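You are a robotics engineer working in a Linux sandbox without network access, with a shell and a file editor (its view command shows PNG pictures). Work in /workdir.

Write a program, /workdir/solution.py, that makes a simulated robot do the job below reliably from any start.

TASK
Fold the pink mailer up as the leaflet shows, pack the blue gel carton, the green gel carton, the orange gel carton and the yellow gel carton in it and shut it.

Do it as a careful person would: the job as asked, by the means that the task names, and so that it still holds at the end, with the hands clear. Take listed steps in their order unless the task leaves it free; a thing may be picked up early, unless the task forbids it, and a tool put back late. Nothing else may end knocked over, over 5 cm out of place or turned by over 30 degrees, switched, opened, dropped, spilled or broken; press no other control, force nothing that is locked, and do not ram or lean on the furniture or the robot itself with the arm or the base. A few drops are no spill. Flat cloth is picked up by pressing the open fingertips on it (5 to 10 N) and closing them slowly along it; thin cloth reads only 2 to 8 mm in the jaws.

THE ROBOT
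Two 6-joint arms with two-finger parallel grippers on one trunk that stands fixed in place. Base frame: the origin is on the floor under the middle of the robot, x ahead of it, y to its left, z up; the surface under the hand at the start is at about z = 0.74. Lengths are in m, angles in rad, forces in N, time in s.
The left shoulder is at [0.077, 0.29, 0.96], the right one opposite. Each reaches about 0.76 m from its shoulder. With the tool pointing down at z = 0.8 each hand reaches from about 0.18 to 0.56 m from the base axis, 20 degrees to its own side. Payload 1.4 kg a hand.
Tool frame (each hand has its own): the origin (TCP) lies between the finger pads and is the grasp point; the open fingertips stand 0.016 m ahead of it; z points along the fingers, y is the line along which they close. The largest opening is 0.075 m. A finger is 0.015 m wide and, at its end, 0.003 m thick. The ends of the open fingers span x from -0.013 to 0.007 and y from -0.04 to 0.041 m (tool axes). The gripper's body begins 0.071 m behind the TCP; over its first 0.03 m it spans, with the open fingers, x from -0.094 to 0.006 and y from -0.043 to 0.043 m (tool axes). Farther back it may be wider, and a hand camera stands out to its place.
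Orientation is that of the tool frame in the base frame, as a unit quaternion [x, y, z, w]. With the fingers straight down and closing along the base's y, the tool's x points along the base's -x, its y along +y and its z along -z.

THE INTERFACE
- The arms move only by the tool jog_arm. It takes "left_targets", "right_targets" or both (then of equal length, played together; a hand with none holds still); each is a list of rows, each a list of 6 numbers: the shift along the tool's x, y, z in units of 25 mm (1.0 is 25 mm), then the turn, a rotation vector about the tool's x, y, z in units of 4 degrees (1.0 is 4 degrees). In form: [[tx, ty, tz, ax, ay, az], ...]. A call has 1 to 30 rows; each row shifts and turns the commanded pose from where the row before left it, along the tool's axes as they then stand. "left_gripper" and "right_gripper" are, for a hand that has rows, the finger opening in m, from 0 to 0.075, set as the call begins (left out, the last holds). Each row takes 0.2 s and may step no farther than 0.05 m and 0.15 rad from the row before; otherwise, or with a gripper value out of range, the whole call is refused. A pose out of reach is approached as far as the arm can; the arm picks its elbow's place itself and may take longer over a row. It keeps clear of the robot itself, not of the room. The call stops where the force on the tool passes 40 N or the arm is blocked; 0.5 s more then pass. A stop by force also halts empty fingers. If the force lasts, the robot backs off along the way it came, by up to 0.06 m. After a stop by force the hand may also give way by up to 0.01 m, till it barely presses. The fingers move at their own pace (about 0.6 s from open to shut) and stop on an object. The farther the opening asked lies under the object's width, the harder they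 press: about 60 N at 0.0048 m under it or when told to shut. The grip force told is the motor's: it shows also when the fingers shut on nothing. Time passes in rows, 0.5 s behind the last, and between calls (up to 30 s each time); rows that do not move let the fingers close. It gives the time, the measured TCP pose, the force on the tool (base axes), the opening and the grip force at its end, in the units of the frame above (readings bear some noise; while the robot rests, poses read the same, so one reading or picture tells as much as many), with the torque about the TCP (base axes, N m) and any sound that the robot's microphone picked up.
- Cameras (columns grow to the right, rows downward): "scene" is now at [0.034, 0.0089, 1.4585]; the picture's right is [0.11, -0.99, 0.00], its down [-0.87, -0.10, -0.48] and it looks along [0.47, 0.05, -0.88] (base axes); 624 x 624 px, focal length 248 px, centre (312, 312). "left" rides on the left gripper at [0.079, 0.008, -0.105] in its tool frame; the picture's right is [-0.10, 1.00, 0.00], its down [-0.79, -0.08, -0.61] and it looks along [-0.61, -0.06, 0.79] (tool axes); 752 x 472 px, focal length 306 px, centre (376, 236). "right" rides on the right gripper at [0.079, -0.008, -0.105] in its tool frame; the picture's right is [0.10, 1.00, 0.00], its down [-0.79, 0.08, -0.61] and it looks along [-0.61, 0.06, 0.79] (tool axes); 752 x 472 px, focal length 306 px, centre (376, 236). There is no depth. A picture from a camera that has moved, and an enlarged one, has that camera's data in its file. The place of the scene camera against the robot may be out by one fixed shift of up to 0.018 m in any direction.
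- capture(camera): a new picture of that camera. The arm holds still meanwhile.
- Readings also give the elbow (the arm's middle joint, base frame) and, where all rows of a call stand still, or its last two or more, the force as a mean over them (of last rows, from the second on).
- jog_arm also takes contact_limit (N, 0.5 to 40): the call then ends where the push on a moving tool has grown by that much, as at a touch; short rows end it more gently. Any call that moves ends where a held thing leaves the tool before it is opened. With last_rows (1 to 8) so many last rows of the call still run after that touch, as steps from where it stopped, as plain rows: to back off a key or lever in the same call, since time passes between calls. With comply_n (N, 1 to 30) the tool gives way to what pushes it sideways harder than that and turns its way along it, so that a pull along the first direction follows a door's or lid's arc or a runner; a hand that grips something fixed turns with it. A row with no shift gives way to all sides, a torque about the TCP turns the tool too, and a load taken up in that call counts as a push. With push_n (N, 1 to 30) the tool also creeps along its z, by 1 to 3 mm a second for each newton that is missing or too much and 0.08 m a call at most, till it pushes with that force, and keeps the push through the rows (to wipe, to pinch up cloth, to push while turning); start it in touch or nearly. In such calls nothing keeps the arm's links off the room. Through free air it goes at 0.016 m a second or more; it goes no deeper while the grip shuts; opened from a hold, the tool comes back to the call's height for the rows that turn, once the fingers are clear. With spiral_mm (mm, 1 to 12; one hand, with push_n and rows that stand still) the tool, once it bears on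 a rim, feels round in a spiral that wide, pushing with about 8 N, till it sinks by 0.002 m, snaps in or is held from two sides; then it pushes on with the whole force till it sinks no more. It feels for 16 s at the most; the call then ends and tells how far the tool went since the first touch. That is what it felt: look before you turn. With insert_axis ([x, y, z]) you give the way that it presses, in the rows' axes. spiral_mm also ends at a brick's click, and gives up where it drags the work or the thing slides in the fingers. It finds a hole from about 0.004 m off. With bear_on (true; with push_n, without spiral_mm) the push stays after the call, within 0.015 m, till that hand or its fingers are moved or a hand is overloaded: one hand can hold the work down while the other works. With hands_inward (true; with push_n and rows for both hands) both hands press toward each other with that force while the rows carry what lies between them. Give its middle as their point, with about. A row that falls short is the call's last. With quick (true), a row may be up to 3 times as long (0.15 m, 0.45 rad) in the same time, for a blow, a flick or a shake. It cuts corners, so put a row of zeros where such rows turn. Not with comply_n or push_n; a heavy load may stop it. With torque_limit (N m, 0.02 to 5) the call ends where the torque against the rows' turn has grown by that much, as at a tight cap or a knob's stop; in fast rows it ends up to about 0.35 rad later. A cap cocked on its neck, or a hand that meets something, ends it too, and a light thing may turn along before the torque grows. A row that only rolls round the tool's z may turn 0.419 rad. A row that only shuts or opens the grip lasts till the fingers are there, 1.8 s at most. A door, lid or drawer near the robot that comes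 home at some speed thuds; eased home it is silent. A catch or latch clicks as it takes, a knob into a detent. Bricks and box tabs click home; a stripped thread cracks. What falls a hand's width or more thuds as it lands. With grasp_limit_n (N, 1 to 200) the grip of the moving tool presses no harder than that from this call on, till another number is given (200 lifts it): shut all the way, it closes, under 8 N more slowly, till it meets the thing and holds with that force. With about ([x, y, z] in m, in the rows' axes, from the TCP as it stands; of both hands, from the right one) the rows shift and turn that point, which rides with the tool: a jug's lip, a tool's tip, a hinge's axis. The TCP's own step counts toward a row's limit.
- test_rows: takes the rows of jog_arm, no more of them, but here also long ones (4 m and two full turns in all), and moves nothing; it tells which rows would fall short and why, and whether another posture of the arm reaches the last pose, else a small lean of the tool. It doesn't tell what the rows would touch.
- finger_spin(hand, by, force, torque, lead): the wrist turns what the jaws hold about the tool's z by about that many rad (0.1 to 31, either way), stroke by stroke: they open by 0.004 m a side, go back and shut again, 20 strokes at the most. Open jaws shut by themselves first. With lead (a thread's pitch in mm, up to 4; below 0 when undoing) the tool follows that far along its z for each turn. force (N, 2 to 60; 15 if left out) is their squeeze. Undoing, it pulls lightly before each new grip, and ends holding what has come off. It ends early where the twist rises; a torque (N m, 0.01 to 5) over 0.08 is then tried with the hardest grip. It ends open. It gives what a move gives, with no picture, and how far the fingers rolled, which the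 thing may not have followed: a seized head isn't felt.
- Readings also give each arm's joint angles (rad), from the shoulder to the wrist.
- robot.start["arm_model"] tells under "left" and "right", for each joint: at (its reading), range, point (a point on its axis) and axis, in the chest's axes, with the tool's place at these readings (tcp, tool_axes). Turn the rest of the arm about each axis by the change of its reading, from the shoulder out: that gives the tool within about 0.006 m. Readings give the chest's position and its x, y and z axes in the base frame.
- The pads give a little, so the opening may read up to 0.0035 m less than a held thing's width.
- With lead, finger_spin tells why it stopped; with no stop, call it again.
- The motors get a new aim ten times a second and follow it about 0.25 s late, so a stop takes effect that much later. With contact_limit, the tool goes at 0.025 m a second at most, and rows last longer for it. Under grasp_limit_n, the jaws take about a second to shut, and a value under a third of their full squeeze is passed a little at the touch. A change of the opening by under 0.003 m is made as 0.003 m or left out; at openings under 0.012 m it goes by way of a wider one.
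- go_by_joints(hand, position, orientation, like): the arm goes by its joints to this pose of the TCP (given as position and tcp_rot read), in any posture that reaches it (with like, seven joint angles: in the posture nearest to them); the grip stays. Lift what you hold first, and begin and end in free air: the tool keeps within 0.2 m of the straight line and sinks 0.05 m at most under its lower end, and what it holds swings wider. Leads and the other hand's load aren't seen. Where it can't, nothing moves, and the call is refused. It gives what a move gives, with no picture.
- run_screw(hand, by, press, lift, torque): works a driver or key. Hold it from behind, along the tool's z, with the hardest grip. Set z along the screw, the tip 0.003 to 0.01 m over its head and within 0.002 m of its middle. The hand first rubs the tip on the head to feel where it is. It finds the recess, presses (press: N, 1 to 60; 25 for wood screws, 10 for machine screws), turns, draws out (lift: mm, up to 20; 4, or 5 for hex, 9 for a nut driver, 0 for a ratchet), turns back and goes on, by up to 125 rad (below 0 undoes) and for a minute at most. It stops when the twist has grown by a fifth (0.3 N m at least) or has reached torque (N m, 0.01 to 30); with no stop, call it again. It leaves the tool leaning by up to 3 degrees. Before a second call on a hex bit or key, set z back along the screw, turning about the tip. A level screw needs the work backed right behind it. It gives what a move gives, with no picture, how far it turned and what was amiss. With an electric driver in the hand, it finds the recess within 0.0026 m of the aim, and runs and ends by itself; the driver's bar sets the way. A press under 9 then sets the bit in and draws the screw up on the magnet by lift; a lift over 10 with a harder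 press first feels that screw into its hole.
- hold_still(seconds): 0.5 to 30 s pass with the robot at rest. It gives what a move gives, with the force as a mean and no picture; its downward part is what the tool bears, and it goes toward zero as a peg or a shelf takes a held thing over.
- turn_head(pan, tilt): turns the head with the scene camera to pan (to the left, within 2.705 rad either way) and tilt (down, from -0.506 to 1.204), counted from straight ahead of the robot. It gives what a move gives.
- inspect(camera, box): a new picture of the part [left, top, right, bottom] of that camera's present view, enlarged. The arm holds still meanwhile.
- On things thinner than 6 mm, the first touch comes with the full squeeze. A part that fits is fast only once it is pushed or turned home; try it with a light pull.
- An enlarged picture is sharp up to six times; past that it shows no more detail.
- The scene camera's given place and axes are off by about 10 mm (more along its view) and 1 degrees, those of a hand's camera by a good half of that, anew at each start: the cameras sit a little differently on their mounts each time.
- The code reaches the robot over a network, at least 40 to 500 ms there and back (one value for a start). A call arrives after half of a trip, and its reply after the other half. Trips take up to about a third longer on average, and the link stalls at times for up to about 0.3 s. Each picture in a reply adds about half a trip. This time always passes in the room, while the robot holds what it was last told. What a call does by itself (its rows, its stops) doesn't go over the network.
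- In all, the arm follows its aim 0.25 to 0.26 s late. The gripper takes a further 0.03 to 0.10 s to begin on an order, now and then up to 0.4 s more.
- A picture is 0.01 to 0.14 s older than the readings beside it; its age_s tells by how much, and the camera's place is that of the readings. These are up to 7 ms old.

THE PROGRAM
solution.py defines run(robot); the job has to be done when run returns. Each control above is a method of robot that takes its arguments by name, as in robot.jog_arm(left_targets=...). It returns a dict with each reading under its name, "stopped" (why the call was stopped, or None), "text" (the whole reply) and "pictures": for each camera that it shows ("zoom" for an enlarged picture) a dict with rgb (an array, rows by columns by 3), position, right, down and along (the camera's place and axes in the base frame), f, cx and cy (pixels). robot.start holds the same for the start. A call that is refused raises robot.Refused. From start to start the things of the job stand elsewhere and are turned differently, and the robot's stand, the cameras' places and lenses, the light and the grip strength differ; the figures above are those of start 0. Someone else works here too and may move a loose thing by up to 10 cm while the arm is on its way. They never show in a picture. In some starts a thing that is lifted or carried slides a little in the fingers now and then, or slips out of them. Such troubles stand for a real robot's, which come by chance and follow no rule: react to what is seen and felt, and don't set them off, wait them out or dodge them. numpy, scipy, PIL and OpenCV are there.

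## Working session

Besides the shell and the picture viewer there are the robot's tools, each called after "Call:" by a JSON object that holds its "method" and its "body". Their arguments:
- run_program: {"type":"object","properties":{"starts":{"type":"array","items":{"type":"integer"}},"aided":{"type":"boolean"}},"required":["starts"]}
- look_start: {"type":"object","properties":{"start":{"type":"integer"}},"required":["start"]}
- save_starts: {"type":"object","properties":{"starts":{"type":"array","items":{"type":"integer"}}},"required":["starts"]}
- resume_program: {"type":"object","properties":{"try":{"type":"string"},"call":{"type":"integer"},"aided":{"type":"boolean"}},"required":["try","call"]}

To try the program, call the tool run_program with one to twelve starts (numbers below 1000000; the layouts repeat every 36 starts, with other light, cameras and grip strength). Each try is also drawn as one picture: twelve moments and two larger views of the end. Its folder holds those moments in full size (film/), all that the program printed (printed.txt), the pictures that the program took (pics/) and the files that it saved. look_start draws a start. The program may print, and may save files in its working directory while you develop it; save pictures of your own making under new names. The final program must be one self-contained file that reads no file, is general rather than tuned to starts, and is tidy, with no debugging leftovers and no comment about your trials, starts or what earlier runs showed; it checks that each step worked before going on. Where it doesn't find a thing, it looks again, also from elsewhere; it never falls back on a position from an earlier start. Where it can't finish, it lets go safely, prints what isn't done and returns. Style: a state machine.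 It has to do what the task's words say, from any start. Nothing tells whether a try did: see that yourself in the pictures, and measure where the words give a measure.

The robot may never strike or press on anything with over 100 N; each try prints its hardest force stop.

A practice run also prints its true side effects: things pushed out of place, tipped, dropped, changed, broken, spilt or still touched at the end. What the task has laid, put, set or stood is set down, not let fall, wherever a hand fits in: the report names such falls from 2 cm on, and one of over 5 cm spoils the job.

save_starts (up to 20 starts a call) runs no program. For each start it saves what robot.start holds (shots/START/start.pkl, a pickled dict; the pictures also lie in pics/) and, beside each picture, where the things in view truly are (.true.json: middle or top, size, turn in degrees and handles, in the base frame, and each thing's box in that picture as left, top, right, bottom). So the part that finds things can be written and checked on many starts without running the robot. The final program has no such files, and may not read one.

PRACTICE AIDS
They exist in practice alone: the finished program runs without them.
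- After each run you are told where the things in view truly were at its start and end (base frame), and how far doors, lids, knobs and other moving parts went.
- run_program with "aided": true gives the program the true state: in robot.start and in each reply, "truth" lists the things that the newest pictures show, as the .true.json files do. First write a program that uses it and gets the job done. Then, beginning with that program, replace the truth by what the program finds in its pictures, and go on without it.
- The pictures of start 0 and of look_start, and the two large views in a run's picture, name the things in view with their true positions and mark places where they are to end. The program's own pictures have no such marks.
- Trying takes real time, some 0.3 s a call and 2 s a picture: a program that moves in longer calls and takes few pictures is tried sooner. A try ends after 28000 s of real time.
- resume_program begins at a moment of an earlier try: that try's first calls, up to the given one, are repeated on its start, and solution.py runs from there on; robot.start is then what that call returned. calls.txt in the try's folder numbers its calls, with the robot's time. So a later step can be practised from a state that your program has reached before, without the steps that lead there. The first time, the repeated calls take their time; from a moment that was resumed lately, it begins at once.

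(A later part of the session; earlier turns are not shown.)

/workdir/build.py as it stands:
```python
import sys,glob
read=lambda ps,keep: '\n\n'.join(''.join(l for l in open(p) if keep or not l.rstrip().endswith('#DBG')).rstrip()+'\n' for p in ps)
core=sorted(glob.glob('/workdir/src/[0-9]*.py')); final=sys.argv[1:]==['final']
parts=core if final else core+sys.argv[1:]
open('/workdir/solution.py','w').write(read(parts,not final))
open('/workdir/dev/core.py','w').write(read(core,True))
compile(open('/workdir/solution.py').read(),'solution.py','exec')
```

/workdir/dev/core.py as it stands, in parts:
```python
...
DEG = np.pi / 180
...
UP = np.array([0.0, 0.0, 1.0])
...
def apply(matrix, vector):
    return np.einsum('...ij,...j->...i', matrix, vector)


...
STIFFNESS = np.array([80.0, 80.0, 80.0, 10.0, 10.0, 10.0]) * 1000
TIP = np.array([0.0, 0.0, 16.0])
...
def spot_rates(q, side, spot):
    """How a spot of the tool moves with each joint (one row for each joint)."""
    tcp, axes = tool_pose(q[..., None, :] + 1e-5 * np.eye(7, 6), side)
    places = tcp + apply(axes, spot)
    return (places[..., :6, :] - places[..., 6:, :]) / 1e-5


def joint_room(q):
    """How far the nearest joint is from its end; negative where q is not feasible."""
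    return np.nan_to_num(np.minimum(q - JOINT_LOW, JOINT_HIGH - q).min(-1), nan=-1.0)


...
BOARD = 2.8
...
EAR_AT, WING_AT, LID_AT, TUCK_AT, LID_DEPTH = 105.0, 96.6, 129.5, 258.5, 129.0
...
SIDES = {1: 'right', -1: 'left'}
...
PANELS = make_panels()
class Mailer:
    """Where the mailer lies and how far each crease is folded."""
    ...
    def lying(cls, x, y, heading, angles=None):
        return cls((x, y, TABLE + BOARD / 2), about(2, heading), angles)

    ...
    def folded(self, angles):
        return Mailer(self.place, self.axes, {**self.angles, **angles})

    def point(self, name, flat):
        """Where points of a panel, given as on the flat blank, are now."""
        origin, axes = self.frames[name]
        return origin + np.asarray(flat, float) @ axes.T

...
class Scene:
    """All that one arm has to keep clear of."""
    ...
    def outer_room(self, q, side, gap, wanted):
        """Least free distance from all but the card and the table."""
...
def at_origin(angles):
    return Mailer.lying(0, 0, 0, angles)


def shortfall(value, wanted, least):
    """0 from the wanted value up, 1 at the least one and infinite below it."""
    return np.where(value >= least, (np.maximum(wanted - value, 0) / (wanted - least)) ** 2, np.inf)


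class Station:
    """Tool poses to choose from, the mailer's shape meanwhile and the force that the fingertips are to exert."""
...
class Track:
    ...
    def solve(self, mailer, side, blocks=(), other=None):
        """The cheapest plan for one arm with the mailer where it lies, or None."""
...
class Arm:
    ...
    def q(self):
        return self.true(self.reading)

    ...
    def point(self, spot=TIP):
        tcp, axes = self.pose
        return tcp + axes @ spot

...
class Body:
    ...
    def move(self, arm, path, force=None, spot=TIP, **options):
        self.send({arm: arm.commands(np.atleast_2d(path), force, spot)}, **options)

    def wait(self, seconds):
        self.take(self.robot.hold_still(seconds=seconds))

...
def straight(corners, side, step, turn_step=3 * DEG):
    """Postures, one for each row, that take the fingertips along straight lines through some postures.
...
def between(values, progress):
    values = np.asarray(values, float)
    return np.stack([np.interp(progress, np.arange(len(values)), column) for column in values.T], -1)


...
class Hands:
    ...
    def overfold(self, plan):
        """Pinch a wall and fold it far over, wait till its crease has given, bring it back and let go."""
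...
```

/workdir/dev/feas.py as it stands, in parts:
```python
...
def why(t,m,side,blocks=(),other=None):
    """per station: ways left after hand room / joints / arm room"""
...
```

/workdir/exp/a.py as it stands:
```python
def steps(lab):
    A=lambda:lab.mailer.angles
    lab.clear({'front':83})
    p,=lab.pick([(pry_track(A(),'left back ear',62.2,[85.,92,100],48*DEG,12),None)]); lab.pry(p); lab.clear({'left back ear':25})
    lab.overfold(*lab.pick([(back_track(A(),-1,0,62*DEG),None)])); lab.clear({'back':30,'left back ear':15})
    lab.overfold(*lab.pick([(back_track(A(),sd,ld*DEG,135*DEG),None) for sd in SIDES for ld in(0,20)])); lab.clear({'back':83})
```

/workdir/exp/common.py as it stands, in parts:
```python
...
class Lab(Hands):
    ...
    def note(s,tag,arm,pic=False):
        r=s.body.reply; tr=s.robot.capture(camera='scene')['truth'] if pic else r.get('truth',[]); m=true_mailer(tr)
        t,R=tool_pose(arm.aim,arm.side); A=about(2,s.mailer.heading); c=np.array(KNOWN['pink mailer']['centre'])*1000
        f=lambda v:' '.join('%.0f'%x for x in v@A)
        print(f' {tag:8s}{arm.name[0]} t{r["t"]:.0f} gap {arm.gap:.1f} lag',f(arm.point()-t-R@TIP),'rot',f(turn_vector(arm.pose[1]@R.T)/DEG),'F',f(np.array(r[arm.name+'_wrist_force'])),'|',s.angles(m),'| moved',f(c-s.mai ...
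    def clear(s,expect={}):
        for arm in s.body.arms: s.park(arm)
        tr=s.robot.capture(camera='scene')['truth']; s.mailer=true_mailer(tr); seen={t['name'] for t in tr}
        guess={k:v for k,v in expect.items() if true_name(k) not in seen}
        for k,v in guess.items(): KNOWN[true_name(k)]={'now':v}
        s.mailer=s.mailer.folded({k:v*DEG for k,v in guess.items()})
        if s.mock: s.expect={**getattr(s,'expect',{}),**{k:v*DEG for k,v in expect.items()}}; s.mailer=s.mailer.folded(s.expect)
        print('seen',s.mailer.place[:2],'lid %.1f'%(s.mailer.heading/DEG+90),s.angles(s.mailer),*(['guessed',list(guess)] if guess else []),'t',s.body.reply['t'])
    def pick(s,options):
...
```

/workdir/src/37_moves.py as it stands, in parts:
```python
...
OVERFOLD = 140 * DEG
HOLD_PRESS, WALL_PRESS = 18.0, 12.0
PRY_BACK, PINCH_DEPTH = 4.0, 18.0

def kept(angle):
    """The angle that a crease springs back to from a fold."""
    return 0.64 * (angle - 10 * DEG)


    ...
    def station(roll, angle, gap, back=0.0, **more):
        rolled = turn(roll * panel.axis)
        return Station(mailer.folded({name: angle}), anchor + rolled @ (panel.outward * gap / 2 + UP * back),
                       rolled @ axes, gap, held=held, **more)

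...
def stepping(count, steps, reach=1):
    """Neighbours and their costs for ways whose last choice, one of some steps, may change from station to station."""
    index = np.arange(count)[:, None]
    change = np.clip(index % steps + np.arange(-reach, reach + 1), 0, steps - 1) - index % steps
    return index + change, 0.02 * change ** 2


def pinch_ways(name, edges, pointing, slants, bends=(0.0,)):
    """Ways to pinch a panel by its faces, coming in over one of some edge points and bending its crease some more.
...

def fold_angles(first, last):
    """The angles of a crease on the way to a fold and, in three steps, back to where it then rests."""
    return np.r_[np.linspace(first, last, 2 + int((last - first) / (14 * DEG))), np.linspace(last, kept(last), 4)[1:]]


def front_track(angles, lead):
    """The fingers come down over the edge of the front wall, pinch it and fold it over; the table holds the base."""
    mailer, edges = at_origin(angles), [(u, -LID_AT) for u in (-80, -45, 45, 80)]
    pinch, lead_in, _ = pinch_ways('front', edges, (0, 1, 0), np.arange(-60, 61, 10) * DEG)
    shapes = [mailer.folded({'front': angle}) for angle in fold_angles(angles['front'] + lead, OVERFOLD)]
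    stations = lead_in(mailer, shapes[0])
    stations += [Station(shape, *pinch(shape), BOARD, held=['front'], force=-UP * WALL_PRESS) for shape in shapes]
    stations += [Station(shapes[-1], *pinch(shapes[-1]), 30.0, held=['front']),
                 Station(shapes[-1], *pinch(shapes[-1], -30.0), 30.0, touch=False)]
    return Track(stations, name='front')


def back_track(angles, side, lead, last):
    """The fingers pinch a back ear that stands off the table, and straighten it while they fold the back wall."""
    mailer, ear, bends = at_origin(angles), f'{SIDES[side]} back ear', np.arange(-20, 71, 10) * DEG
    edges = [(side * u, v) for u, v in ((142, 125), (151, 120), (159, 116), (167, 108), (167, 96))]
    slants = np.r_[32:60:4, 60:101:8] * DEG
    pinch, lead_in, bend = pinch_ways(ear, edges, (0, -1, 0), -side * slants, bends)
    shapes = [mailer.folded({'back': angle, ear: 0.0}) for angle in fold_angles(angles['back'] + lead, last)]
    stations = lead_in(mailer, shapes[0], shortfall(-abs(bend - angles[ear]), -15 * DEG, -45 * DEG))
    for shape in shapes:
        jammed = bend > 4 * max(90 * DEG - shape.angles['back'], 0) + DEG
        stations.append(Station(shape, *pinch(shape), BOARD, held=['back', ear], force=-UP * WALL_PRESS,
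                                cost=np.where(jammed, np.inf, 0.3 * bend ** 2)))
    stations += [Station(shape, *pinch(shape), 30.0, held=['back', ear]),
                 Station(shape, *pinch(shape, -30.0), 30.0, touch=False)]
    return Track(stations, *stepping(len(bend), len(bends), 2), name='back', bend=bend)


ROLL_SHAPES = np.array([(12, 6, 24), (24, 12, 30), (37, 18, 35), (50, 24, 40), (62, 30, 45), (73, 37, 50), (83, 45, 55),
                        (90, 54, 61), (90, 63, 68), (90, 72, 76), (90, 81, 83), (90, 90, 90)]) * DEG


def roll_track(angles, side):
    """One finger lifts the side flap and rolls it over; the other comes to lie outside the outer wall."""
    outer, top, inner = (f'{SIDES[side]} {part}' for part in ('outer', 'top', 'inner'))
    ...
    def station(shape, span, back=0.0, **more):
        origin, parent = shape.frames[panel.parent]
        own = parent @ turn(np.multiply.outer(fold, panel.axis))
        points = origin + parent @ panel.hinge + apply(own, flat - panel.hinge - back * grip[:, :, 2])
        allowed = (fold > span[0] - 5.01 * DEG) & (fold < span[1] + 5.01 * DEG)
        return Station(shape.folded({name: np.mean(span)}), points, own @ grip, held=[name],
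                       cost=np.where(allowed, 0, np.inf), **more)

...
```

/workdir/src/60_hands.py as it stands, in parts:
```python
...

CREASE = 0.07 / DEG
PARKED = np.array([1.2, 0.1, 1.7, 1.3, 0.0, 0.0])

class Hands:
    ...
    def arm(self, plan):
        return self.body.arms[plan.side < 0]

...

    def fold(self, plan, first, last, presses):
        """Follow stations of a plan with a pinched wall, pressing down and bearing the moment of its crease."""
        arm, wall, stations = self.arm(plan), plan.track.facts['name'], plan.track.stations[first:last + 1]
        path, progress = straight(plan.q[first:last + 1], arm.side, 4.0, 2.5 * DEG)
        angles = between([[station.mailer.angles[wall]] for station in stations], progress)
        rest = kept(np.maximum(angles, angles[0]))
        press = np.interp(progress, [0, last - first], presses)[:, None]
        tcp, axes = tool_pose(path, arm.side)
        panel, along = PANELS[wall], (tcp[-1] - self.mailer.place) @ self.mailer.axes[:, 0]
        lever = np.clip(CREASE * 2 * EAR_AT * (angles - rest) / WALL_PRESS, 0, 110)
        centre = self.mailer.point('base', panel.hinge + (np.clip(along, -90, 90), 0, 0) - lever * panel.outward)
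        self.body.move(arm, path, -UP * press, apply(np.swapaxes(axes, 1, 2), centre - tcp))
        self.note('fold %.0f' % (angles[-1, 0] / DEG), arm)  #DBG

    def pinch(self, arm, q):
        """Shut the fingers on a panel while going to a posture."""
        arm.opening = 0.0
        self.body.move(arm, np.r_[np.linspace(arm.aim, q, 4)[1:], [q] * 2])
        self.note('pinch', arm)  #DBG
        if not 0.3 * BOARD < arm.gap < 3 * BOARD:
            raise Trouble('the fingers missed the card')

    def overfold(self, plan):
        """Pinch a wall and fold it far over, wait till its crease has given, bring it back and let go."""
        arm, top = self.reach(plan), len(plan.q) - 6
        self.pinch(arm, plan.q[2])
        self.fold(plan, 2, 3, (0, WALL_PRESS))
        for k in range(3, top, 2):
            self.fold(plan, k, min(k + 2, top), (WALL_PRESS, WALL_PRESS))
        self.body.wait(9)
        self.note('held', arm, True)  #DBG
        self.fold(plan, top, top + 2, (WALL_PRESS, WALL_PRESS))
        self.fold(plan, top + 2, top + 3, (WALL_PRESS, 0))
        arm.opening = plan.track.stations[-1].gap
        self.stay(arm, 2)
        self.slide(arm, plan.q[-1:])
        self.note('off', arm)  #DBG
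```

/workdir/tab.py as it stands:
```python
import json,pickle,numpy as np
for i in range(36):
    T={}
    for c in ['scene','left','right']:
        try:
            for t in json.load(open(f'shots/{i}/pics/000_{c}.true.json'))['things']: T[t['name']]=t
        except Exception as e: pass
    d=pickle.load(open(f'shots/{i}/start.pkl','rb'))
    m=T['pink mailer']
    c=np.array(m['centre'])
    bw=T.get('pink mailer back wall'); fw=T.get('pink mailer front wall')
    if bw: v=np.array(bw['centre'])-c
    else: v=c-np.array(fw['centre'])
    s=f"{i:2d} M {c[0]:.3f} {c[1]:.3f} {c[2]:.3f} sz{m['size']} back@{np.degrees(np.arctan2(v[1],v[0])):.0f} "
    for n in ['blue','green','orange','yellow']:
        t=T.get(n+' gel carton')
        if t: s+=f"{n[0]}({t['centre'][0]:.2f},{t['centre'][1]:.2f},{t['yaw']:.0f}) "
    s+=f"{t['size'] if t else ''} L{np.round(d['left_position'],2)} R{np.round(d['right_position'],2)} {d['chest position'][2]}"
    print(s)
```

View /workdir/pics/top0.png

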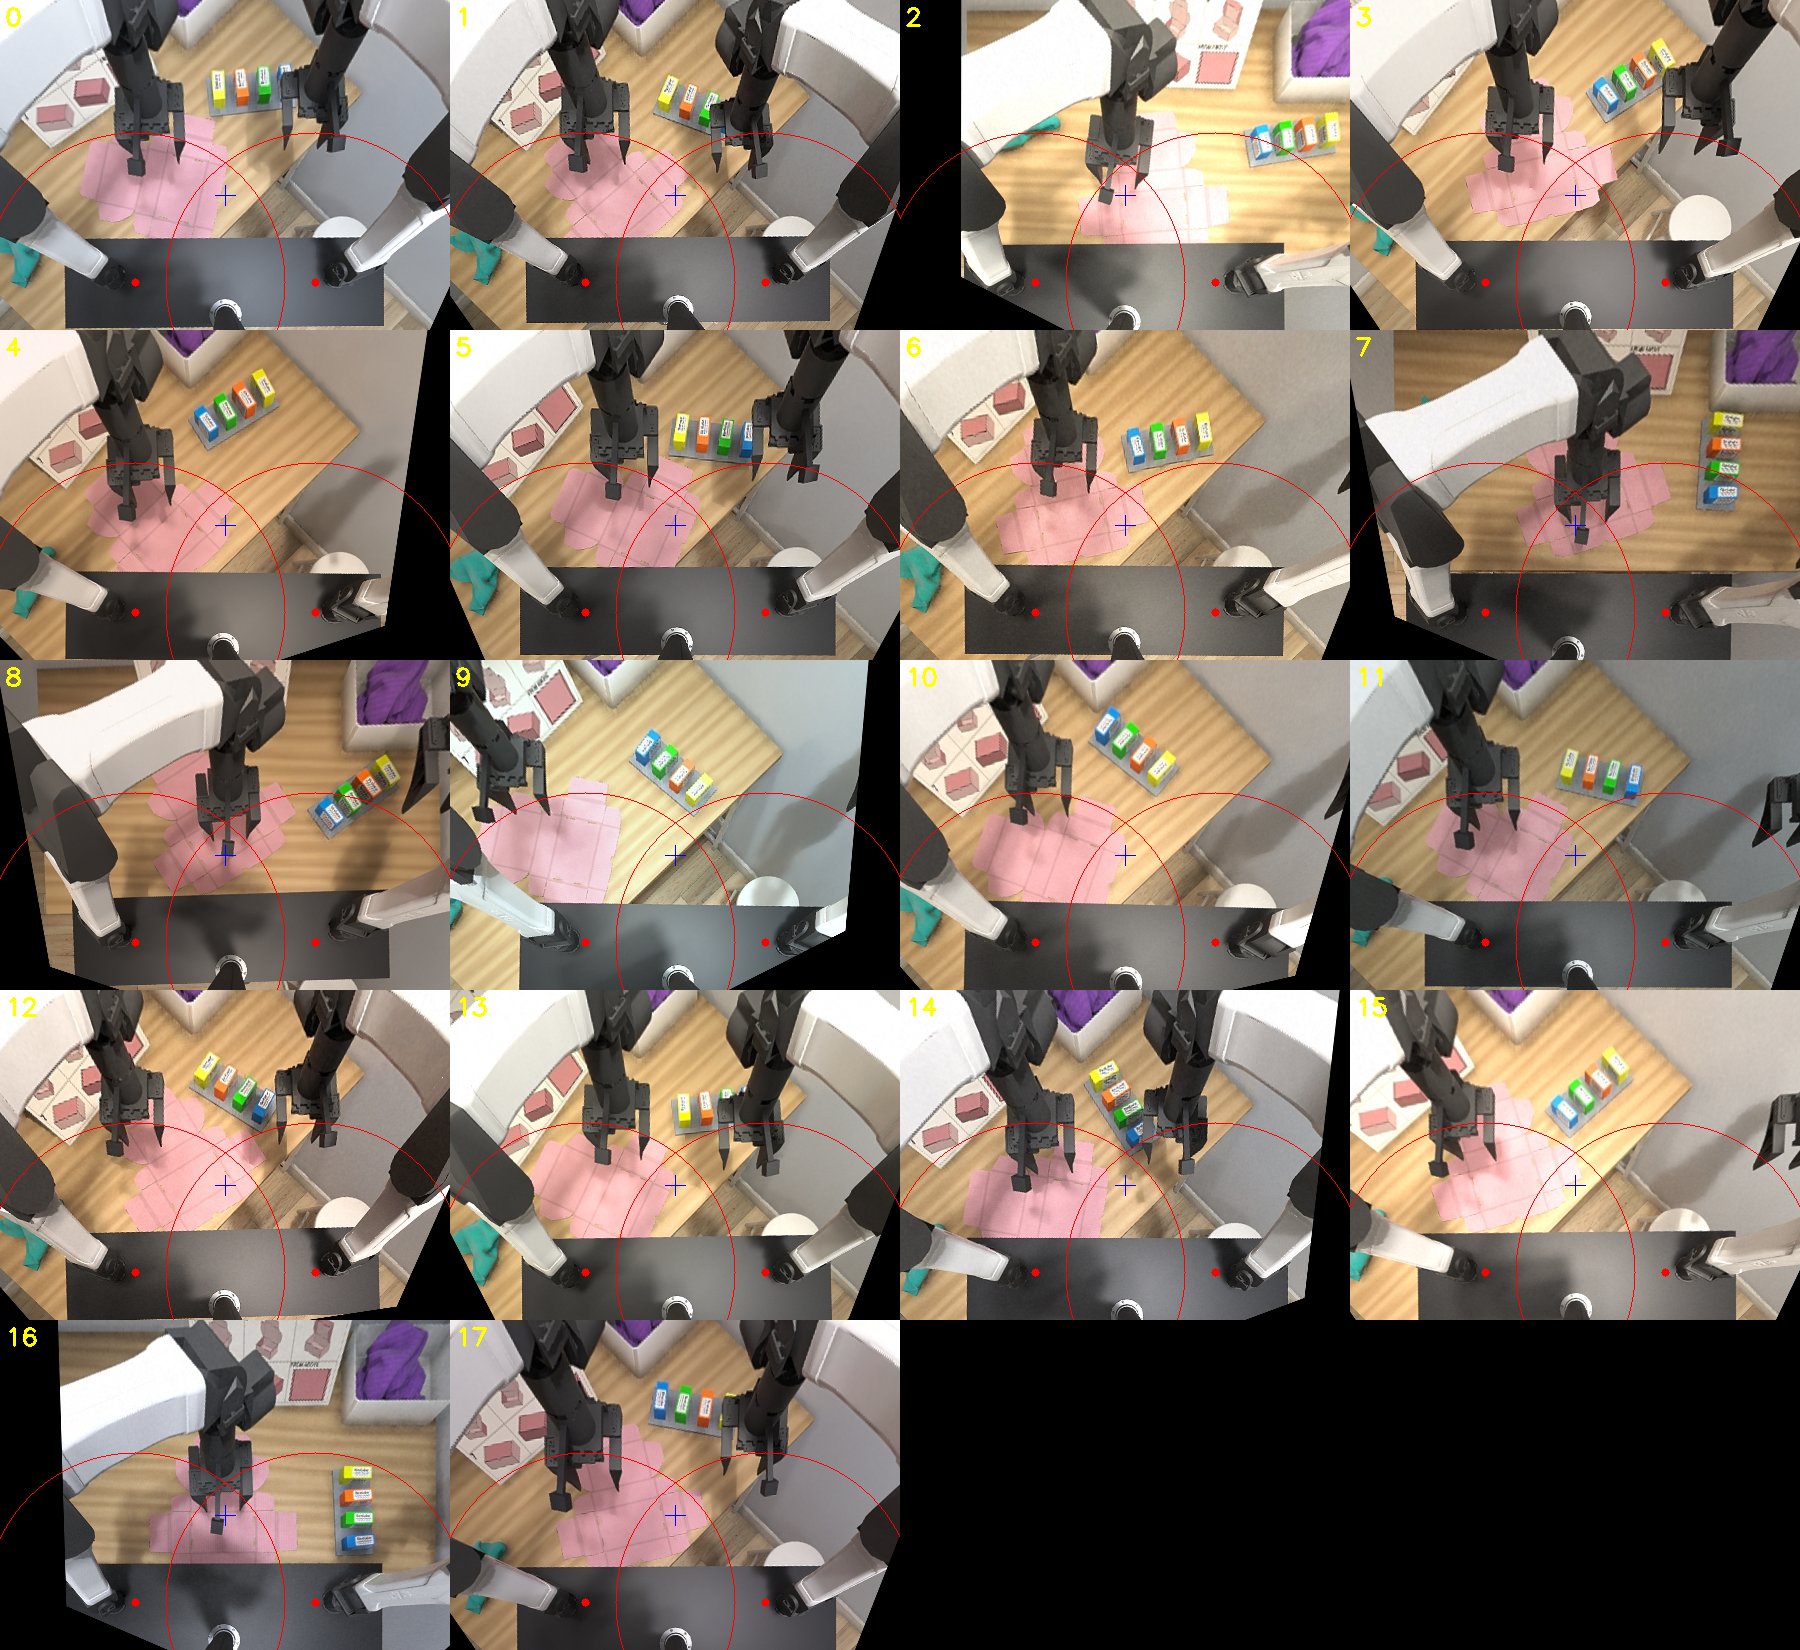

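```bash
cd /workdir && ls runs | tail -8; ls runs/028*/ ; cat runs/028*/printed.txt; tail -5 runs/028*/calls.txt; ls pics; python3 tab.py | head -50
```

```text
021_start7
022_start7
023_start7
024_start7
025_start7
026_start7
027_start7
028_start7
calls.txt
film
film.png
log.pkl
pics
printed.txt
solution.py
seen [401. -66.] lid 20.0  t 123.2
seen [401. -66.] lid 20.0 front=83 guessed ['front'] t 123.2
plan right cost 0.21 tip [-134.1   85.     2.1] z [ 0.4  3.8 -9.2] x [ 0.2 -9.2 -3.8]
 shut    r t151 gap 60.0 lag -5 -2 1 rot -0 1 0 F -2 0 16 | front=84 | moved -1 0 1 0
 roll    r t155 gap 58.5 lag -3 -1 1 rot 0 0 0 F -3 4 13 | front=84 LbackE=17 | moved -1 0 1 0
 roll    r t158 gap 56.6 lag -1 1 0 rot 0 -0 0 F -2 4 11 | front=84 LbackE=34 | moved -1 0 1 0
 roll    r t161 gap 53.6 lag -2 1 0 rot 0 -0 0 F -0 1 12 | front=84 LbackE=50 | moved -1 0 1 1
 off     r t174 gap 56.6 lag -1 -0 -3 rot -0 -0 -0 F -1 7 -4 | front=84 LbackE=27 | moved 0 0 1 0
seen [401. -66.] lid 20.0 front=84 LbackE=25 guessed ['left back ear'] t 179.6
plan left cost 0.37 tip [-128.2   87.    40.2] z [ 4.3 -5.  -7.5] x [-2.5 -8.7  4.3] bend [50 50 60 70 70 60 40 20 30 50 60 60 60]
 pinch   l t195 gap 2.3 lag 0 -1 1 rot -0 -0 0 F -3 -6 1 | front=83 LbackE=59 | moved 1 1 3 2
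 fold 12 l t198 gap 2.3 lag -2 2 -6 rot 0 1 0 F -1 -0 10 | front=83 back=13 LbackE=70 | moved 1 2 1 2
 fold 37 l t201 gap 2.3 lag -4 -0 -4 rot -0 1 0 F 2 4 10 | front=83 back=38 LbackE=59 | moved 1 2 -0 2
 fold 62 l t206 gap 2.3 lag -3 -1 -3 rot 0 1 0 F -0 -1 14 | front=83 back=62 LbackE=17 | moved 1 2 1 2
 held    l t216 gap 2.3 lag -3 -0 -3 rot 0 1 0 F 0 -1 14 | front=83 back=62 LbackE=17 | moved 1 2 1 2
 fold 43 l t220 gap 2.3 lag -4 -1 -4 rot -0 1 0 F -4 -2 12 | front=83 back=43 LbackE=48 | moved 1 2 1 2
 fold 33 l t223 gap 2.3 lag -0 -2 -2 rot -0 -0 0 F -4 -4 0 | front=83 back=34 LbackE=58 | moved 1 -0 1 2
 off     l t226 gap 30.0 lag -2 -1 -3 rot -0 0 0 F 4 4 -3 | front=83 back=30 LbackE=36 | moved 3 -2 1 4
seen [400. -70.] lid 24.0 front=83 back=30 LbackE=15 guessed ['back', 'left back ear'] t 231.3
TROUBLE no plan
83 222.6 s jog_arm
84 224.1 s jog_arm
85 226.5 s jog_arm
86 231.3 s jog_arm
87 231.8 s capture
a.png
m_scene0.png
m_scene1.png
top0.png
top1.png
 0 M 0.347 0.139 0.741 sz[0.216, 0.133, 0.003] back@77 b(0.67,-0.20,9) g(0.66,-0.12,4) o(0.65,-0.06,7) y(0.64,0.01,3) [0.085, 0.036, 0.036] L[0.3  0.14 0.98] R[ 0.35 -0.17  0.95] 0.96
 1 M 0.286 0.177 0.741 sz[0.216, 0.133, 0.003] back@41 b(0.57,-0.17,-18) g(0.60,-0.11,-23) o(0.62,-0.04,-20) y(0.65,0.02,-24) [0.085, 0.036, 0.036] L[0.3  0.15 1.01] R[ 0.31 -0.13  0.95] 0.9599
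 2 M 0.293 -0.092 0.741 sz[0.216, 0.133, 0.003] back@5 b(0.49,-0.43,-168) g(0.51,-0.49,-173) o(0.52,-0.56,-170) y(0.53,-0.63,-174) [0.085, 0.036, 0.036] L[ 0.28 -0.    0.95] R[ 0.16 -0.54  1.01] 0.96
 3 M 0.390 0.106 0.741 sz[0.216, 0.133, 0.003] back@13 b(0.64,-0.10,-144) g(0.67,-0.16,-149) o(0.71,-0.21,-146) y(0.75,-0.27,-150) [0.085, 0.036, 0.036] L[0.32 0.1  0.97] R[ 0.33 -0.22  0.99] 0.9599
 4 M 0.283 0.175 0.741 sz[0.216, 0.133, 0.003] back@45 b(0.66,0.06,-145) g(0.69,-0.00,-150) o(0.73,-0.06,-147) y(0.77,-0.12,-151) [0.085, 0.036, 0.036] L[0.29 0.16 0.98] R[ 0.28 -0.44  1.01] 0.9601
 5 M 0.312 0.097 0.741 sz[0.216, 0.133, 0.003] back@67 b(0.58,-0.22,-4) g(0.59,-0.15,-9) o(0.60,-0.08,-6) y(0.61,-0.01,-10) [0.085, 0.036, 0.036] L[0.32 0.1  0.98] R[ 0.34 -0.21  0.97] 0.9599
 6 M 0.337 0.169 0.741 sz[0.216, 0.133, 0.003] back@13 b(0.55,-0.03,-164) g(0.57,-0.10,-169) o(0.58,-0.17,-166) y(0.60,-0.24,-170) [0.085, 0.036, 0.036] L[0.31 0.11 0.95] R[ 0.32 -0.53  0.95] 0.9599
 7 M 0.402 -0.069 0.741 sz[0.216, 0.133, 0.003] back@18 b(0.42,-0.45,-90) g(0.49,-0.46,-95) o(0.56,-0.46,-92) y(0.63,-0.47,-96) [0.085, 0.036, 0.036] L[ 0.27 -0.05  0.96] R[ 0.16 -0.54  0.99] 0.9601
 8 M 0.376 0.012 0.741 sz[0.216, 0.133, 0.003] back@31 b(0.43,-0.32,-142) g(0.47,-0.38,-148) o(0.51,-0.44,-145) y(0.54,-0.49,-149) [0.085, 0.036, 0.036] L[ 0.27 -0.01  0.95] R[ 0.27 -0.4   1.03] 0.9599
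 9 M 0.357 0.334 0.741 sz[0.216, 0.133, 0.003] back@79 b(0.68,0.10,144) g(0.63,0.04,139) o(0.59,-0.01,142) y(0.55,-0.07,138) [0.085, 0.036, 0.036] L[0.36 0.35 0.95] R[ 0.38 -0.44  0.94] 0.9599
10 M 0.283 0.174 0.741 sz[0.216, 0.133, 0.003] back@72 b(0.73,0.07,146) g(0.68,0.02,141) o(0.64,-0.04,144) y(0.60,-0.09,140) [0.085, 0.036, 0.036] L[0.35 0.18 0.95] R[ 0.35 -0.48  0.95] 0.9599
11 M 0.316 0.192 0.741 sz[0.216, 0.133, 0.003] back@62 b(0.57,-0.18,-10) g(0.58,-0.11,-15) o(0.60,-0.04,-12) y(0.62,0.02,-16) [0.085, 0.036, 0.036] L[0.28 0.18 1.02] R[ 0.27 -0.45  0.97] 0.9599
12 M 0.347 0.083 0.741 sz[0.216, 0.133, 0.003] back@31 b(0.57,-0.14,-30) g(0.61,-0.08,-35) o(0.65,-0.03,-32) y(0.69,0.03,-36) [0.085, 0.036, 0.036] L[0.35 0.18 0.95] R[ 0.35 -0.17  0.95] 0.9601
13 M 0.304 0.177 0.741 sz[0.216, 0.133, 0.003] back@64 b(0.61,-0.24,9) g(0.61,-0.17,4) o(0.60,-0.10,7) y(0.59,-0.03,3) [0.085, 0.036, 0.036] L[0.32 0.11 0.99] R[ 0.3  -0.14  0.97] 0.96
14 M 0.267 0.203 0.741 sz[0.216, 0.133, 0.003] back@80 b(0.51,-0.04,-54) g(0.57,-0.01,-59) o(0.63,0.03,-56) y(0.69,0.07,-60) [0.085, 0.036, 0.036] L[0.29 0.17 0.98] R[ 0.32 -0.08  0.95] 0.96
15 M 0.351 0.223 0.741 sz[0.216, 0.133, 0.003] back@17 b(0.56,0.03,-136) g(0.60,-0.02,-141) o(0.65,-0.07,-138) y(0.70,-0.13,-142) [0.085, 0.036, 0.036] L[0.32 0.23 0.95] R[ 0.28 -0.43  0.97] 0.9601
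16 M 0.290 0.008 0.741 sz[0.216, 0.133, 0.003] back@1 b(0.25,-0.42,-84) g(0.32,-0.41,-89) o(0.39,-0.41,-86) y(0.46,-0.41,-90) [0.085, 0.036, 0.036] L[0.27 0.   0.95] R[ 0.16 -0.54  1.02] 0.96
17 M 0.324 0.141 0.741 sz[0.216, 0.133, 0.003] back@13 b(0.70,0.04,172) g(0.69,-0.03,167) o(0.67,-0.10,170) y(0.66,-0.17,166) [0.085, 0.036, 0.036] L[0.29 0.16 1.02] R[ 0.36 -0.16  0.96] 0.96
18 M 0.342 0.192 0.741 sz[0.216, 0.133, 0.003] back@50 b(0.71,-0.14,12) g(0.70,-0.07,7) o(0.69,-0.01,10) y(0.68,0.07,6) [0.085, 0.036, 0.036] L[0.36 0.17 0.95] R[ 0.32 -0.11  0.95] 0.9601
19 M 0.305 0.147 0.741 sz[0.216, 0.133, 0.003] back@55 b(0.72,-0.01,45) g(0.67,0.04,40) o(0.62,0.09,43) y(0.58,0.14,39) [0.085, 0.036, 0.036] L[0.33 0.22 0.98] R[ 0.36 -0.47  0.95] 0.9601
20 M 0.332 0.195 0.741 sz[0.216, 0.133, 0.003] back@45 b(0.74,0.06,126) g(0.68,0.03,121) o(0.62,-0.01,124) y(0.56,-0.05,120) [0.085, 0.036, 0.036] L[0.34 0.26 0.99] R[ 0.29 -0.43  0.97] 0.9602
21 M 0.365 0.185 0.741 sz[0.216, 0.133, 0.003] back@21 b(0.49,-0.11,-62) g(0.56,-0.08,-67) o(0.62,-0.05,-64) y(0.69,-0.02,-68) [0.085, 0.036, 0.036] L[0.28 0.18 1.01] R[ 0.32 -0.11  0.95] 0.9601
22 M 0.347 0.098 0.741 sz[0.216, 0.133, 0.003] back@21 b(0.67,0.00,-148) g(0.71,-0.06,-153) o(0.74,-0.12,-150) y(0.77,-0.18,-154) [0.085, 0.036, 0.036] L[0.31 0.11 0.95] R[ 0.32 -0.53  0.95] 0.96
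23 M 0.314 0.207 0.741 sz[0.216, 0.133, 0.003] back@53 b(0.58,0.04,-164) g(0.60,-0.03,-169) o(0.61,-0.10,-166) y(0.63,-0.17,-170) [0.085, 0.036, 0.036] L[0.32 0.22 0.95] R[ 0.28 -0.44  1.01] 0.9599
24 M 0.327 0.205 0.741 sz[0.216, 0.133, 0.003] back@78 b(0.69,0.07,154) g(0.65,0.01,149) o(0.62,-0.05,152) y(0.58,-0.11,148) [0.085, 0.036, 0.036] L[0.38 0.23 0.95] R[ 0.26 -0.09  1.02] 0.9601
25 M 0.364 0.073 0.741 sz[0.216, 0.133, 0.003] back@17 b(0.75,0.04,143) g(0.70,-0.01,138) o(0.66,-0.07,141) y(0.61,-0.12,137) [0.085, 0.036, 0.036] L[0.31 0.12 0.95] R[ 0.3  -0.15  1.02] 0.9601
26 M 0.355 0.173 0.741 sz[0.216, 0.133, 0.003] back@64 b(0.50,-0.14,-48) g(0.55,-0.09,-53) o(0.61,-0.05,-50) y(0.66,-0.00,-54) [0.085, 0.036, 0.036] L[0.3  0.14 0.99] R[ 0.34 -0.5   0.95] 0.9599
27 M 0.347 0.211 0.741 sz[0.216, 0.133, 0.003] back@6 b(0.49,-0.02,-66) g(0.56,0.01,-71) o(0.63,0.03,-68) y(0.69,0.06,-72) [0.085, 0.036, 0.036] L[0.32 0.23 1.  ] R[ 0.27 -0.07  1.  ] 0.96
28 M 0.330 0.154 0.741 sz[0.216, 0.133, 0.003] back@19 b(0.56,-0.11,-134) g(0.61,-0.16,-139) o(0.65,-0.21,-136) y(0.70,-0.26,-140) [0.085, 0.036, 0.036] L[0.31 0.12 0.98] R[ 0.31 -0.55  0.95] 0.96
29 M 0.281 0.217 0.741 sz[0.216, 0.133, 0.003] back@72 b(0.68,-0.11,78) g(0.61,-0.10,73) o(0.55,-0.08,76) y(0.48,-0.06,72) [0.085, 0.036, 0.036] L[0.35 0.18 0.95] R[ 0.28 -0.44  0.99] 0.9599
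30 M 0.259 0.226 0.741 sz[0.216, 0.133, 0.003] back@45 b(0.62,-0.08,94) g(0.55,-0.09,89) o(0.48,-0.09,92) y(0.41,-0.09,88) [0.085, 0.036, 0.036] L[0.28 0.18 1.  ] R[ 0.31 -0.13  0.99] 0.9602
31 M 0.378 0.004 0.741 sz[0.216, 0.133, 0.003] back@11 b(0.53,-0.51,33) g(0.49,-0.45,28) o(0.46,-0.39,31) y(0.42,-0.33,27) [0.085, 0.036, 0.036] L[ 0.27 -0.02  0.96] R[ 0.16 -0.54  1.01] 0.96
32 M 0.306 0.103 0.741 sz[0.216, 0.133, 0.003] back@32 b(0.55,-0.08,-47) g(0.61,-0.04,-52) o(0.66,0.01,-49) y(0.71,0.05,-53) [0.085, 0.036, 0.036] L[0.36 0.17 0.95] R[ 0.32 -0.11  0.95] 0.9599
33 M 0.334 0.172 0.741 sz[0.216, 0.133, 0.003] back@16 b(0.65,0.02,135) g(0.59,-0.03,130) o(0.54,-0.07,133) y(0.49,-0.12,129) [0.085, 0.036, 0.036] L[0.28 0.18 1.01] R[ 0.31 -0.12  0.98] 0.96
34 M 0.366 0.163 0.741 sz[0.216, 0.133, 0.003] back@74 b(0.68,0.01,146) g(0.64,-0.04,141) o(0.60,-0.10,144) y(0.55,-0.16,140) [0.085, 0.036, 0.036] L[0.31 0.12 0.95] R[ 0.32 -0.1   0.95] 0.96
35 M 0.298 0.206 0.741 sz[0.216, 0.133, 0.003] back@37 b(0.60,-0.01,-163) g(0.61,-0.08,-168) o(0.63,-0.15,-165) y(0.65,-0.22,-169) [0.085, 0.036, 0.036] L[0.35 0.19 0.95] R[ 0.34 -0.51  0.95] 0.96
```

```bash
cd /workdir && python3 - <<'E'
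import re
p='src/37_moves.py'; s=open(p).read()
s=s.replace("HOLD_PRESS, WALL_PRESS = 18.0, 12.0\n","HOLD_PRESS = 18.0\nCREASE = 0.07 / DEG\n")
a=s.index("def fold_angles"); b=s.index("ROLL_SHAPES")
s=s[:a]+'''def fold_angles(first, last):
    """The angles of a crease on the way to a fold and, in three steps, back to where it then rests."""
    return np.r_[np.linspace(first, last, 2 + int((last - first) / (14 * DEG))), np.linspace(last, kept(last), 4)[1:]]


def wall_stations(shapes, name, pinch, held, costs):
    """A pinched wall goes through some shapes; the hand presses the base on the table, which takes the crease's moment."""
    angles = np.array([shape.angles[name] for shape in shapes])
    moments = CREASE * 2 * EAR_AT * (angles - kept(np.maximum.accumulate(angles)))
    panel, stations = PANELS[name], []
    for shape, moment, cost in zip(shapes, moments, costs):
        tips, axes = pinch(shape)
        press = 3 + moment / 110
        along = np.outer(np.clip(tips[:, 0], -90, 90), (1, 0, 0))
        centre = shape.point('base', panel.hinge + along - moment / press * panel.outward)
        stations.append(Station(shape, tips, axes, BOARD, held=held, force=-UP * press, cost=cost,
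                                spot=TIP + apply(np.swapaxes(axes, 1, 2), centre - tips)))
    return stations + [Station(shape, *pinch(shape), 30.0, held=held),
                       Station(shape, *pinch(shape, -30.0), 30.0, touch=False)]


def front_track(angles, lead, last):
    """The fingers come down over the edge of the front wall, pinch it and fold it over."""
    mailer, edges = at_origin(angles), [(u, -LID_AT) for u in (-80, -45, 45, 80)]
    pinch, lead_in, _ = pinch_ways('front', edges, (0, 1, 0), np.arange(-60, 61, 10) * DEG)
    shapes = [mailer.folded({'front': angle}) for angle in fold_angles(angles['front'] + lead, last)]
    return Track(lead_in(mailer, shapes[0]) + wall_stations(shapes, 'front', pinch, ['front'], np.zeros(len(shapes))))


def back_track(angles, side, lead, last):
    """The fingers pinch a back ear that stands off the table, and straighten it while they fold the back wall."""
    mailer, ear, bends = at_origin(angles), f'{SIDES[side]} back ear', np.arange(-20, 71, 10) * DEG
    edges = [(side * u, v) for u, v in ((142, 125), (151, 120), (159, 116), (167, 108), (167, 96))]
    slants = np.r_[32:60:4, 60:101:8] * DEG
    pinch, lead_in, bend = pinch_ways(ear, edges, (0, -1, 0), -side * slants, bends)
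    shapes = [mailer.folded({'back': angle, ear: 0.0}) for angle in fold_angles(angles['back'] + lead, last)]
    costs = [np.where(bend > 4 * max(90 * DEG - shape.angles['back'], 0) + DEG, np.inf, 0.3 * bend ** 2)
             for shape in shapes]
    stations = lead_in(mailer, shapes[0], shortfall(-abs(bend - angles[ear]), -15 * DEG, -45 * DEG))
    stations += wall_stations(shapes, 'back', pinch, ['back', ear], costs)
    return Track(stations, *stepping(len(bend), len(bends), 2), bend=bend)


'''+s[b:]
open(p,'w').write(s)
p='src/60_hands.py'; s=open(p).read()
s=s.replace("CREASE = 0.07 / DEG\n","")
a=s.index("    def fold(self"); b=s.index("    def pinch(self")
s=s[:a]+'''    def pushes(self, plan, first, last, step=4.0):
        """Postures, forces and their spots for the rows from one station of a plan to another."""
        stations, ways = plan.track.stations[first:last + 1], plan.ways[first:last + 1]
        path, progress = straight(plan.q[first:last + 1], plan.side, step, step * 0.6 * DEG)
        forces = [np.zeros(3) if station.force is None else self.mailer.axes @ station.force for station in stations]
        return path, between(forces, progress), between([s.spot[way] for s, way in zip(stations, ways)], progress)

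    def follow(self, plan, first, last, **options):
        self.body.move(self.arm(plan), *self.pushes(plan, first, last), **options)
        self.note('at %d' % last, self.arm(plan))  #DBG

'''+s[b:]
a=s.index("        self.fold(plan, 2, 3"); b=s.index("        arm.opening = plan.track.stations[-1].gap")
s=s[:a]+'''        for k in range(2, top, 2):
            self.follow(plan, k, min(k + 2, top))
        self.body.wait(9)
        self.note('held', arm, True)  #DBG
        self.follow(plan, top, top + 4)
'''+s[b:]
open(p,'w').write(s)
E
cat > dev/f3.py <<'E'
from feas import *
A={**dict.fromkeys(PANELS,0.0),'front':83*DEG,'back':30*DEG,'left back ear':36*DEG}
m=Mailer.lying(400,-70,(24-90)*DEG)
for sd in SIDES:
  for ld in (0,20):
    t=back_track(A,sd,ld*DEG,135*DEG)
    for side in (1,-1):
        p=t.solve(m,side); print(sd,ld,side,p and round(p.cost,2),why(t,m,side))
E
python3 build.py exp/common.py exp/a.py && cd dev && python3 f3.py
```

```text
1 0 1 None far far far far far far far far far far far far far far far far
1 0 -1 None j5 far j5 9/9 24/24 46/46 23/23 5/5 24/24 40/17 47/1 35/35 7/7 21/21 71/71 73/73
1 20 1 None far far far far far far far far far far far far far far far
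1 20 -1 None 3/3 j3 11/11 43/43 46/46 11/11 8/8 29/27 42/18 49/2 36/36 7/7 22/22 72/72 74/74
-1 0 1 None 49/49 35/35 34/34 35/35 35/34 31/22 35/15 35/12 38/13 38/21 46/6 38/34 35/35 30/30 41/41 73/68
-1 0 -1 None far far j5 j2 15/15 5/5 far far far 1/1 8/5 far far far 25/25 85/67
-1 20 1 None 64/64 29/29 38/38 32/27 29/17 36/11 35/12 36/15 36/20 43/4 36/32 35/35 30/30 41/41 73/68
-1 20 -1 None j5 j5 4/4 24/24 far far far far 1/1 8/5 far far far 25/25 81/66
```

```bash
cd /workdir/dev && cat > f3.py <<'E'
from feas import *
import core
A={**dict.fromkeys(PANELS,0.0),'front':83*DEG,'back':30*DEG,'left back ear':36*DEG}
m=Mailer.lying(400,-70,(24-90)*DEG)
t=back_track(A,-1,0*DEG,135*DEG)
old=Track.arm_cost
fs=[s.force for s in t.stations]
for s in t.stations: s.force=None
p=t.solve(m,1)
print(p.cost)
for s,f,w,q in zip(t.stations,fs,p.ways,p.q):
    if f is None: continue
    d=spot_rates(q,1,s.spot[w])@(m.axes@f)/STIFFNESS
    print(round(s.mailer.angles['back']/DEG),f[2].round(1),'q',q/DEG,'d',d*100,'room',joint_room(q+d).round(2), Scene(None).outer_room((q+d)[None],1,3,12))
E
python3 f3.py
```

```text
0.028755060448072068
30 -5.3 q [ -7.1  48.2 103.1  16.9 -57.6   3.1] d [ 0.   2.2  0.9 -1.8 12.3  3.6] room 0.65 [145.8]
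43 -5.9 q [ -9.8  39.  116.    1.5 -50.    2.4] d [ 0.   2.5  1.3  0.8 12.2  4.1] room 0.79 [125.6]
56 -6.6 q [-10.1  36.8 122.2  -7.8 -51.6  14.3] d [ 0.   2.7  1.4  2.2 13.   4.6] room 0.77 [130.1]
69 -7.2 q [-10.6  35.4 125.3 -11.2 -52.6  29. ] d [ 0.   3.   1.6  3.1 14.   4.7] room 0.76 [146.5]
82 -7.8 q [-14.4  29.8 135.7 -25.1 -44.   31. ] d [ 0.   3.4  2.1  7.3 12.3  4.8] room 0.66 [128.8]
96 -8.5 q [-19.2  27.2 144.9 -39.6 -34.5  34.2] d [ 0.   3.8  2.5 12.2 10.   4.7] room 0.5 [110.6]
109 -9.1 q [-24.9  28.8 152.5 -55.8 -24.1  38.5] d [ 0.   4.2  2.8 17.3  7.3  4.5] room 0.37 [76.9]
122 -9.7 q [-26.9  28.4 153.2 -55.1 -22.4  54.3] d [ 0.   4.6  3.  19.1  7.3  4.1] room 0.35 [67.6]
135 -10.3 q [-30.5  27.1 153.5 -51.9 -17.1  69. ] d [ 0.   4.9  3.4 21.   6.7  3.6] room 0.34 [56.3]
117 -7.9 q [-24.5  26.9 150.6 -48.3 -26.7  52.5] d [ 0.   3.7  2.5 14.5  6.9  3. ] room 0.4 [85.]
98 -5.4 q [-20.4  27.2 146.6 -42.8 -32.4  35. ] d [0.  2.6 1.7 9.3 5.4 2. ] room 0.48 [111.7]
80 -3.0 q [-13.6  30.7 133.8 -22.4 -45.7  30.6] d [0.  1.5 1.  4.1 4.  0.2] room 0.71 [138.1]
```

```bash
cd /workdir && sed -i 's|press = 3 + moment / 110|press = 1.5 + moment / 130|' src/37_moves.py && cat > exp/a.py <<'E'
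def steps(lab):
    A=lambda:lab.mailer.angles
    lab.clear({'front':83,'back':30,'left back ear':36})
    lab.overfold(*lab.pick([(back_track(A(),sd,ld*DEG,138*DEG),None) for sd in SIDES for ld in(0,20)])); lab.clear({'back':83,'left back ear':0})
E
python3 build.py exp/common.py exp/a.py && python3 dev/mock.py 7
```

```text
seen [401.8 -69. ] lid 18.5  t 8.0
seen [401.8 -69. ] lid 18.5 front=83 back=30 LbackE=36 t 8.0
plan left cost 0.08 tip [-149.2   74.4   34.4] z [ 7.8 -1.4 -6.1] x [-5.3 -6.8 -5.1] bend [ 20  20  20  20  20  10   0 -10 -20 -20 -20   0   0   0   0]
 pinch   l t16 gap 2.7 lag -0 -0 0 rot -0 -0 -0 F -1 0 0 |  | moved 0 0 -0 0
 at 4    l t19 gap 2.7 lag -20 -4 -23 rot -0 6 1 F -1 0 0 |  | moved 0 0 -0 0
 at 6    l t22 gap 2.7 lag -24 -7 -28 rot -1 7 2 F -1 0 0 |  | moved 0 0 -0 0
 at 8    l t26 gap 2.7 lag -32 -12 -33 rot -2 9 2 F -1 0 0 |  | moved 0 0 -0 0
 at 9    l t28 gap 2.7 lag -37 -18 -42 rot -4 10 1 F -1 0 0 |  | moved 0 0 -0 0
 held    l t37 gap 2.7 lag -37 -18 -42 rot -4 10 1 F -1 0 0 |  | moved 0 0 -0 0
 at 13   l t43 gap 2.7 lag -0 -0 -0 rot -0 0 -0 F -1 0 0 |  | moved 0 0 -0 0
 off     l t46 gap 30.0 lag 0 -0 0 rot -0 -0 -0 F -1 0 0 |  | moved 0 0 -0 0
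seen [401.8 -69. ] lid 18.5 front=83 back=83 t 51.5
start 7 sim 52 calls 16 cpu 0.8
```

Call:
{"method": "resume_program", "body": {"try": "028_start7", "call": 87, "aided": true}}

```text
start 7: the program ran to its end; ended at 294 s after 23 calls; force stops 0; side effects: none; picture: runs/029_start7/film.png
truly, at the start (base frame, m): pink mailer middle [0.402, -0.069, 0.741], turned -71.0 degrees; blue gel carton middle [0.419, -0.454, 0.766], turned -90.0 degrees; pink mailer inside top [0.406, -0.068, 0.743], turned -71.0 degrees; green gel carton middle [0.489, -0.457, 0.766], turned -95.0 degrees; orange gel carton middle [0.559, -0.461, 0.766], turned -92.0 degrees; yellow gel carton middle [0.629, -0.465, 0.766], turned -96.0 degrees; pink mailer front wall middle [0.309, -0.1, 0.741], turned to 0.0 degrees (shut 90.0, open 0.0); pink mailer left front ear middle [0.267, 0.028, 0.741], turned to -0.0 degrees (shut 90.0, open 0.0); pink mailer left outer wall middle [0.357, 0.064, 0.741], turned to 0.0 degrees (shut 90.0, open 0.0); pink mailer left wall top middle [0.346, 0.097, 0.741], turned to 0.0 degrees (shut 90.0, open 0.0); pink mailer left inner wall middle [0.335, 0.129, 0.741], turned to 0.0 degrees (shut 90.0, open 0.0); pink mailer right front ear middle [0.353, -0.227, 0.741], turned to -0.0 degrees (shut 90.0, open 0.0); pink mailer back wall middle [0.495, -0.038, 0.741], turned to -0.0 degrees (shut 90.0, open 0.0); pink mailer left back ear middle [0.451, 0.09, 0.741], turned to 0.0 degrees (shut 90.0, open 0.0); pink mailer right outer wall middle [0.446, -0.202, 0.741], turned to 0.0 degrees (shut 90.0, open 0.0); pink mailer right wall top middle [0.458, -0.235, 0.741], turned to 0.0 degrees (shut 90.0, open 0.0)
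truly, at the end (base frame, m): pink mailer middle [0.404, -0.075, 0.741], turned -66.0 degrees; blue gel carton middle [0.419, -0.454, 0.766], turned -90.0 degrees; pink mailer inside top [0.408, -0.074, 0.743], turned -66.0 degrees; green gel carton middle [0.489, -0.457, 0.766], turned -95.0 degrees; orange gel carton middle [0.559, -0.461, 0.766], turned -92.0 degrees; yellow gel carton middle [0.629, -0.465, 0.766], turned -96.0 degrees; carton board middle [0.524, -0.459, 0.744], turned -93.0 degrees; pink mailer right front ear middle [0.394, -0.227, 0.771], turned to -1.1 degrees (shut 90.0, open 0.0)
truly, parts that move: pink mailer front wall turns from 90 (shut) to 0 (open) degrees: 0 at the start, 0 to 83.6 on the way, 82.9 at the end; pink mailer left front ear turns from 90 (shut) to 0 (open) degrees: -0 at the start, -1.2 to -0 on the way, -1.1 at the end; pink mailer left outer wall turns from 90 (shut) to 0 (open) degrees: 0 at the start, 0 to 1.7 on the way, 0.4 at the end; pink mailer left wall top turns from 90 (shut) to 0 (open) degrees: 0 at the start, 0 to 0.2 on the way, 0.2 at the end; pink mailer left inner wall turns from 90 (shut) to 0 (open) degrees: 0 at the start, 0 to 0 on the way, 0 at the end; pink mailer right front ear turns from 90 (shut) to 0 (open) degrees: -0 at the start, -1.2 to -0 on the way, -1.1 at the end; pink mailer back wall turns from 90 (shut) to 0 (open) degrees: -0 at the start, -0 to 138.8 on the way, 79.6 at the end; pink mailer left back ear turns from 90 (shut) to 0 (open) degrees: 0 at the start, -18.3 to 69.5 on the way, 1 at the end
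seen [400. -70.] lid 24.0  t 235.1
seen [400. -70.] lid 24.0 front=83 back=30 LbackE=36 guessed ['front', 'back', 'left back ear'] t 235.1
plan left cost 0.11 tip [-149.2   85.7   29.7] z [ 7.8 -3.4 -5.3] x [-5.3 -8.1 -2.5] bend [ 20  20  20  20  20  20  10   0 -10 -20 -20 -20   0   0   0   0]
 pinch   l t251 gap 1.9 lag 0 -2 0 rot -0 0 0 F -1 -4 2 | front=83 back=29 LbackE=21 | moved 5 -6 1 -1
 at 4    l t255 gap 2.3 lag -0 -3 -1 rot 0 0 -1 F 0 3 3 | front=83 back=55 LbackE=19 | moved 6 -5 1 -1
 at 6    l t258 gap 2.3 lag -1 -2 -1 rot 1 0 -1 F -0 1 7 | front=83 back=84 LbackE=10 | moved 4 -4 1 -2
 at 8    l t262 gap 1.9 lag -2 -1 -2 rot 1 1 -1 F 1 -0 3 | front=83 back=112 LbackE=-9 | moved 4 -4 1 -2
 at 10   l t266 gap 2.3 lag -2 -3 -2 rot 1 1 -1 F -3 0 11 | front=83 back=138 LbackE=-18 | moved 3 -5 1 -2
 held    l t276 gap 2.3 lag -3 -2 -3 rot 1 1 -1 F 0 -0 9 | front=83 back=139 LbackE=-18 | moved 3 -5 1 -3
 at 14   l t283 gap 1.9 lag -2 1 -1 rot 0 1 1 F -2 -5 2 | front=83 back=81 Louter=2 | moved 6 2 4 -0
 off     l t287 gap 30.0 lag -0 -1 -1 rot -0 -0 0 F 3 2 -2 | front=83 back=80 | moved 6 2 -0 -0
seen [404. -75.] lid 24.0 front=83 back=83 guessed ['back', 'left back ear'] t 292.9
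```

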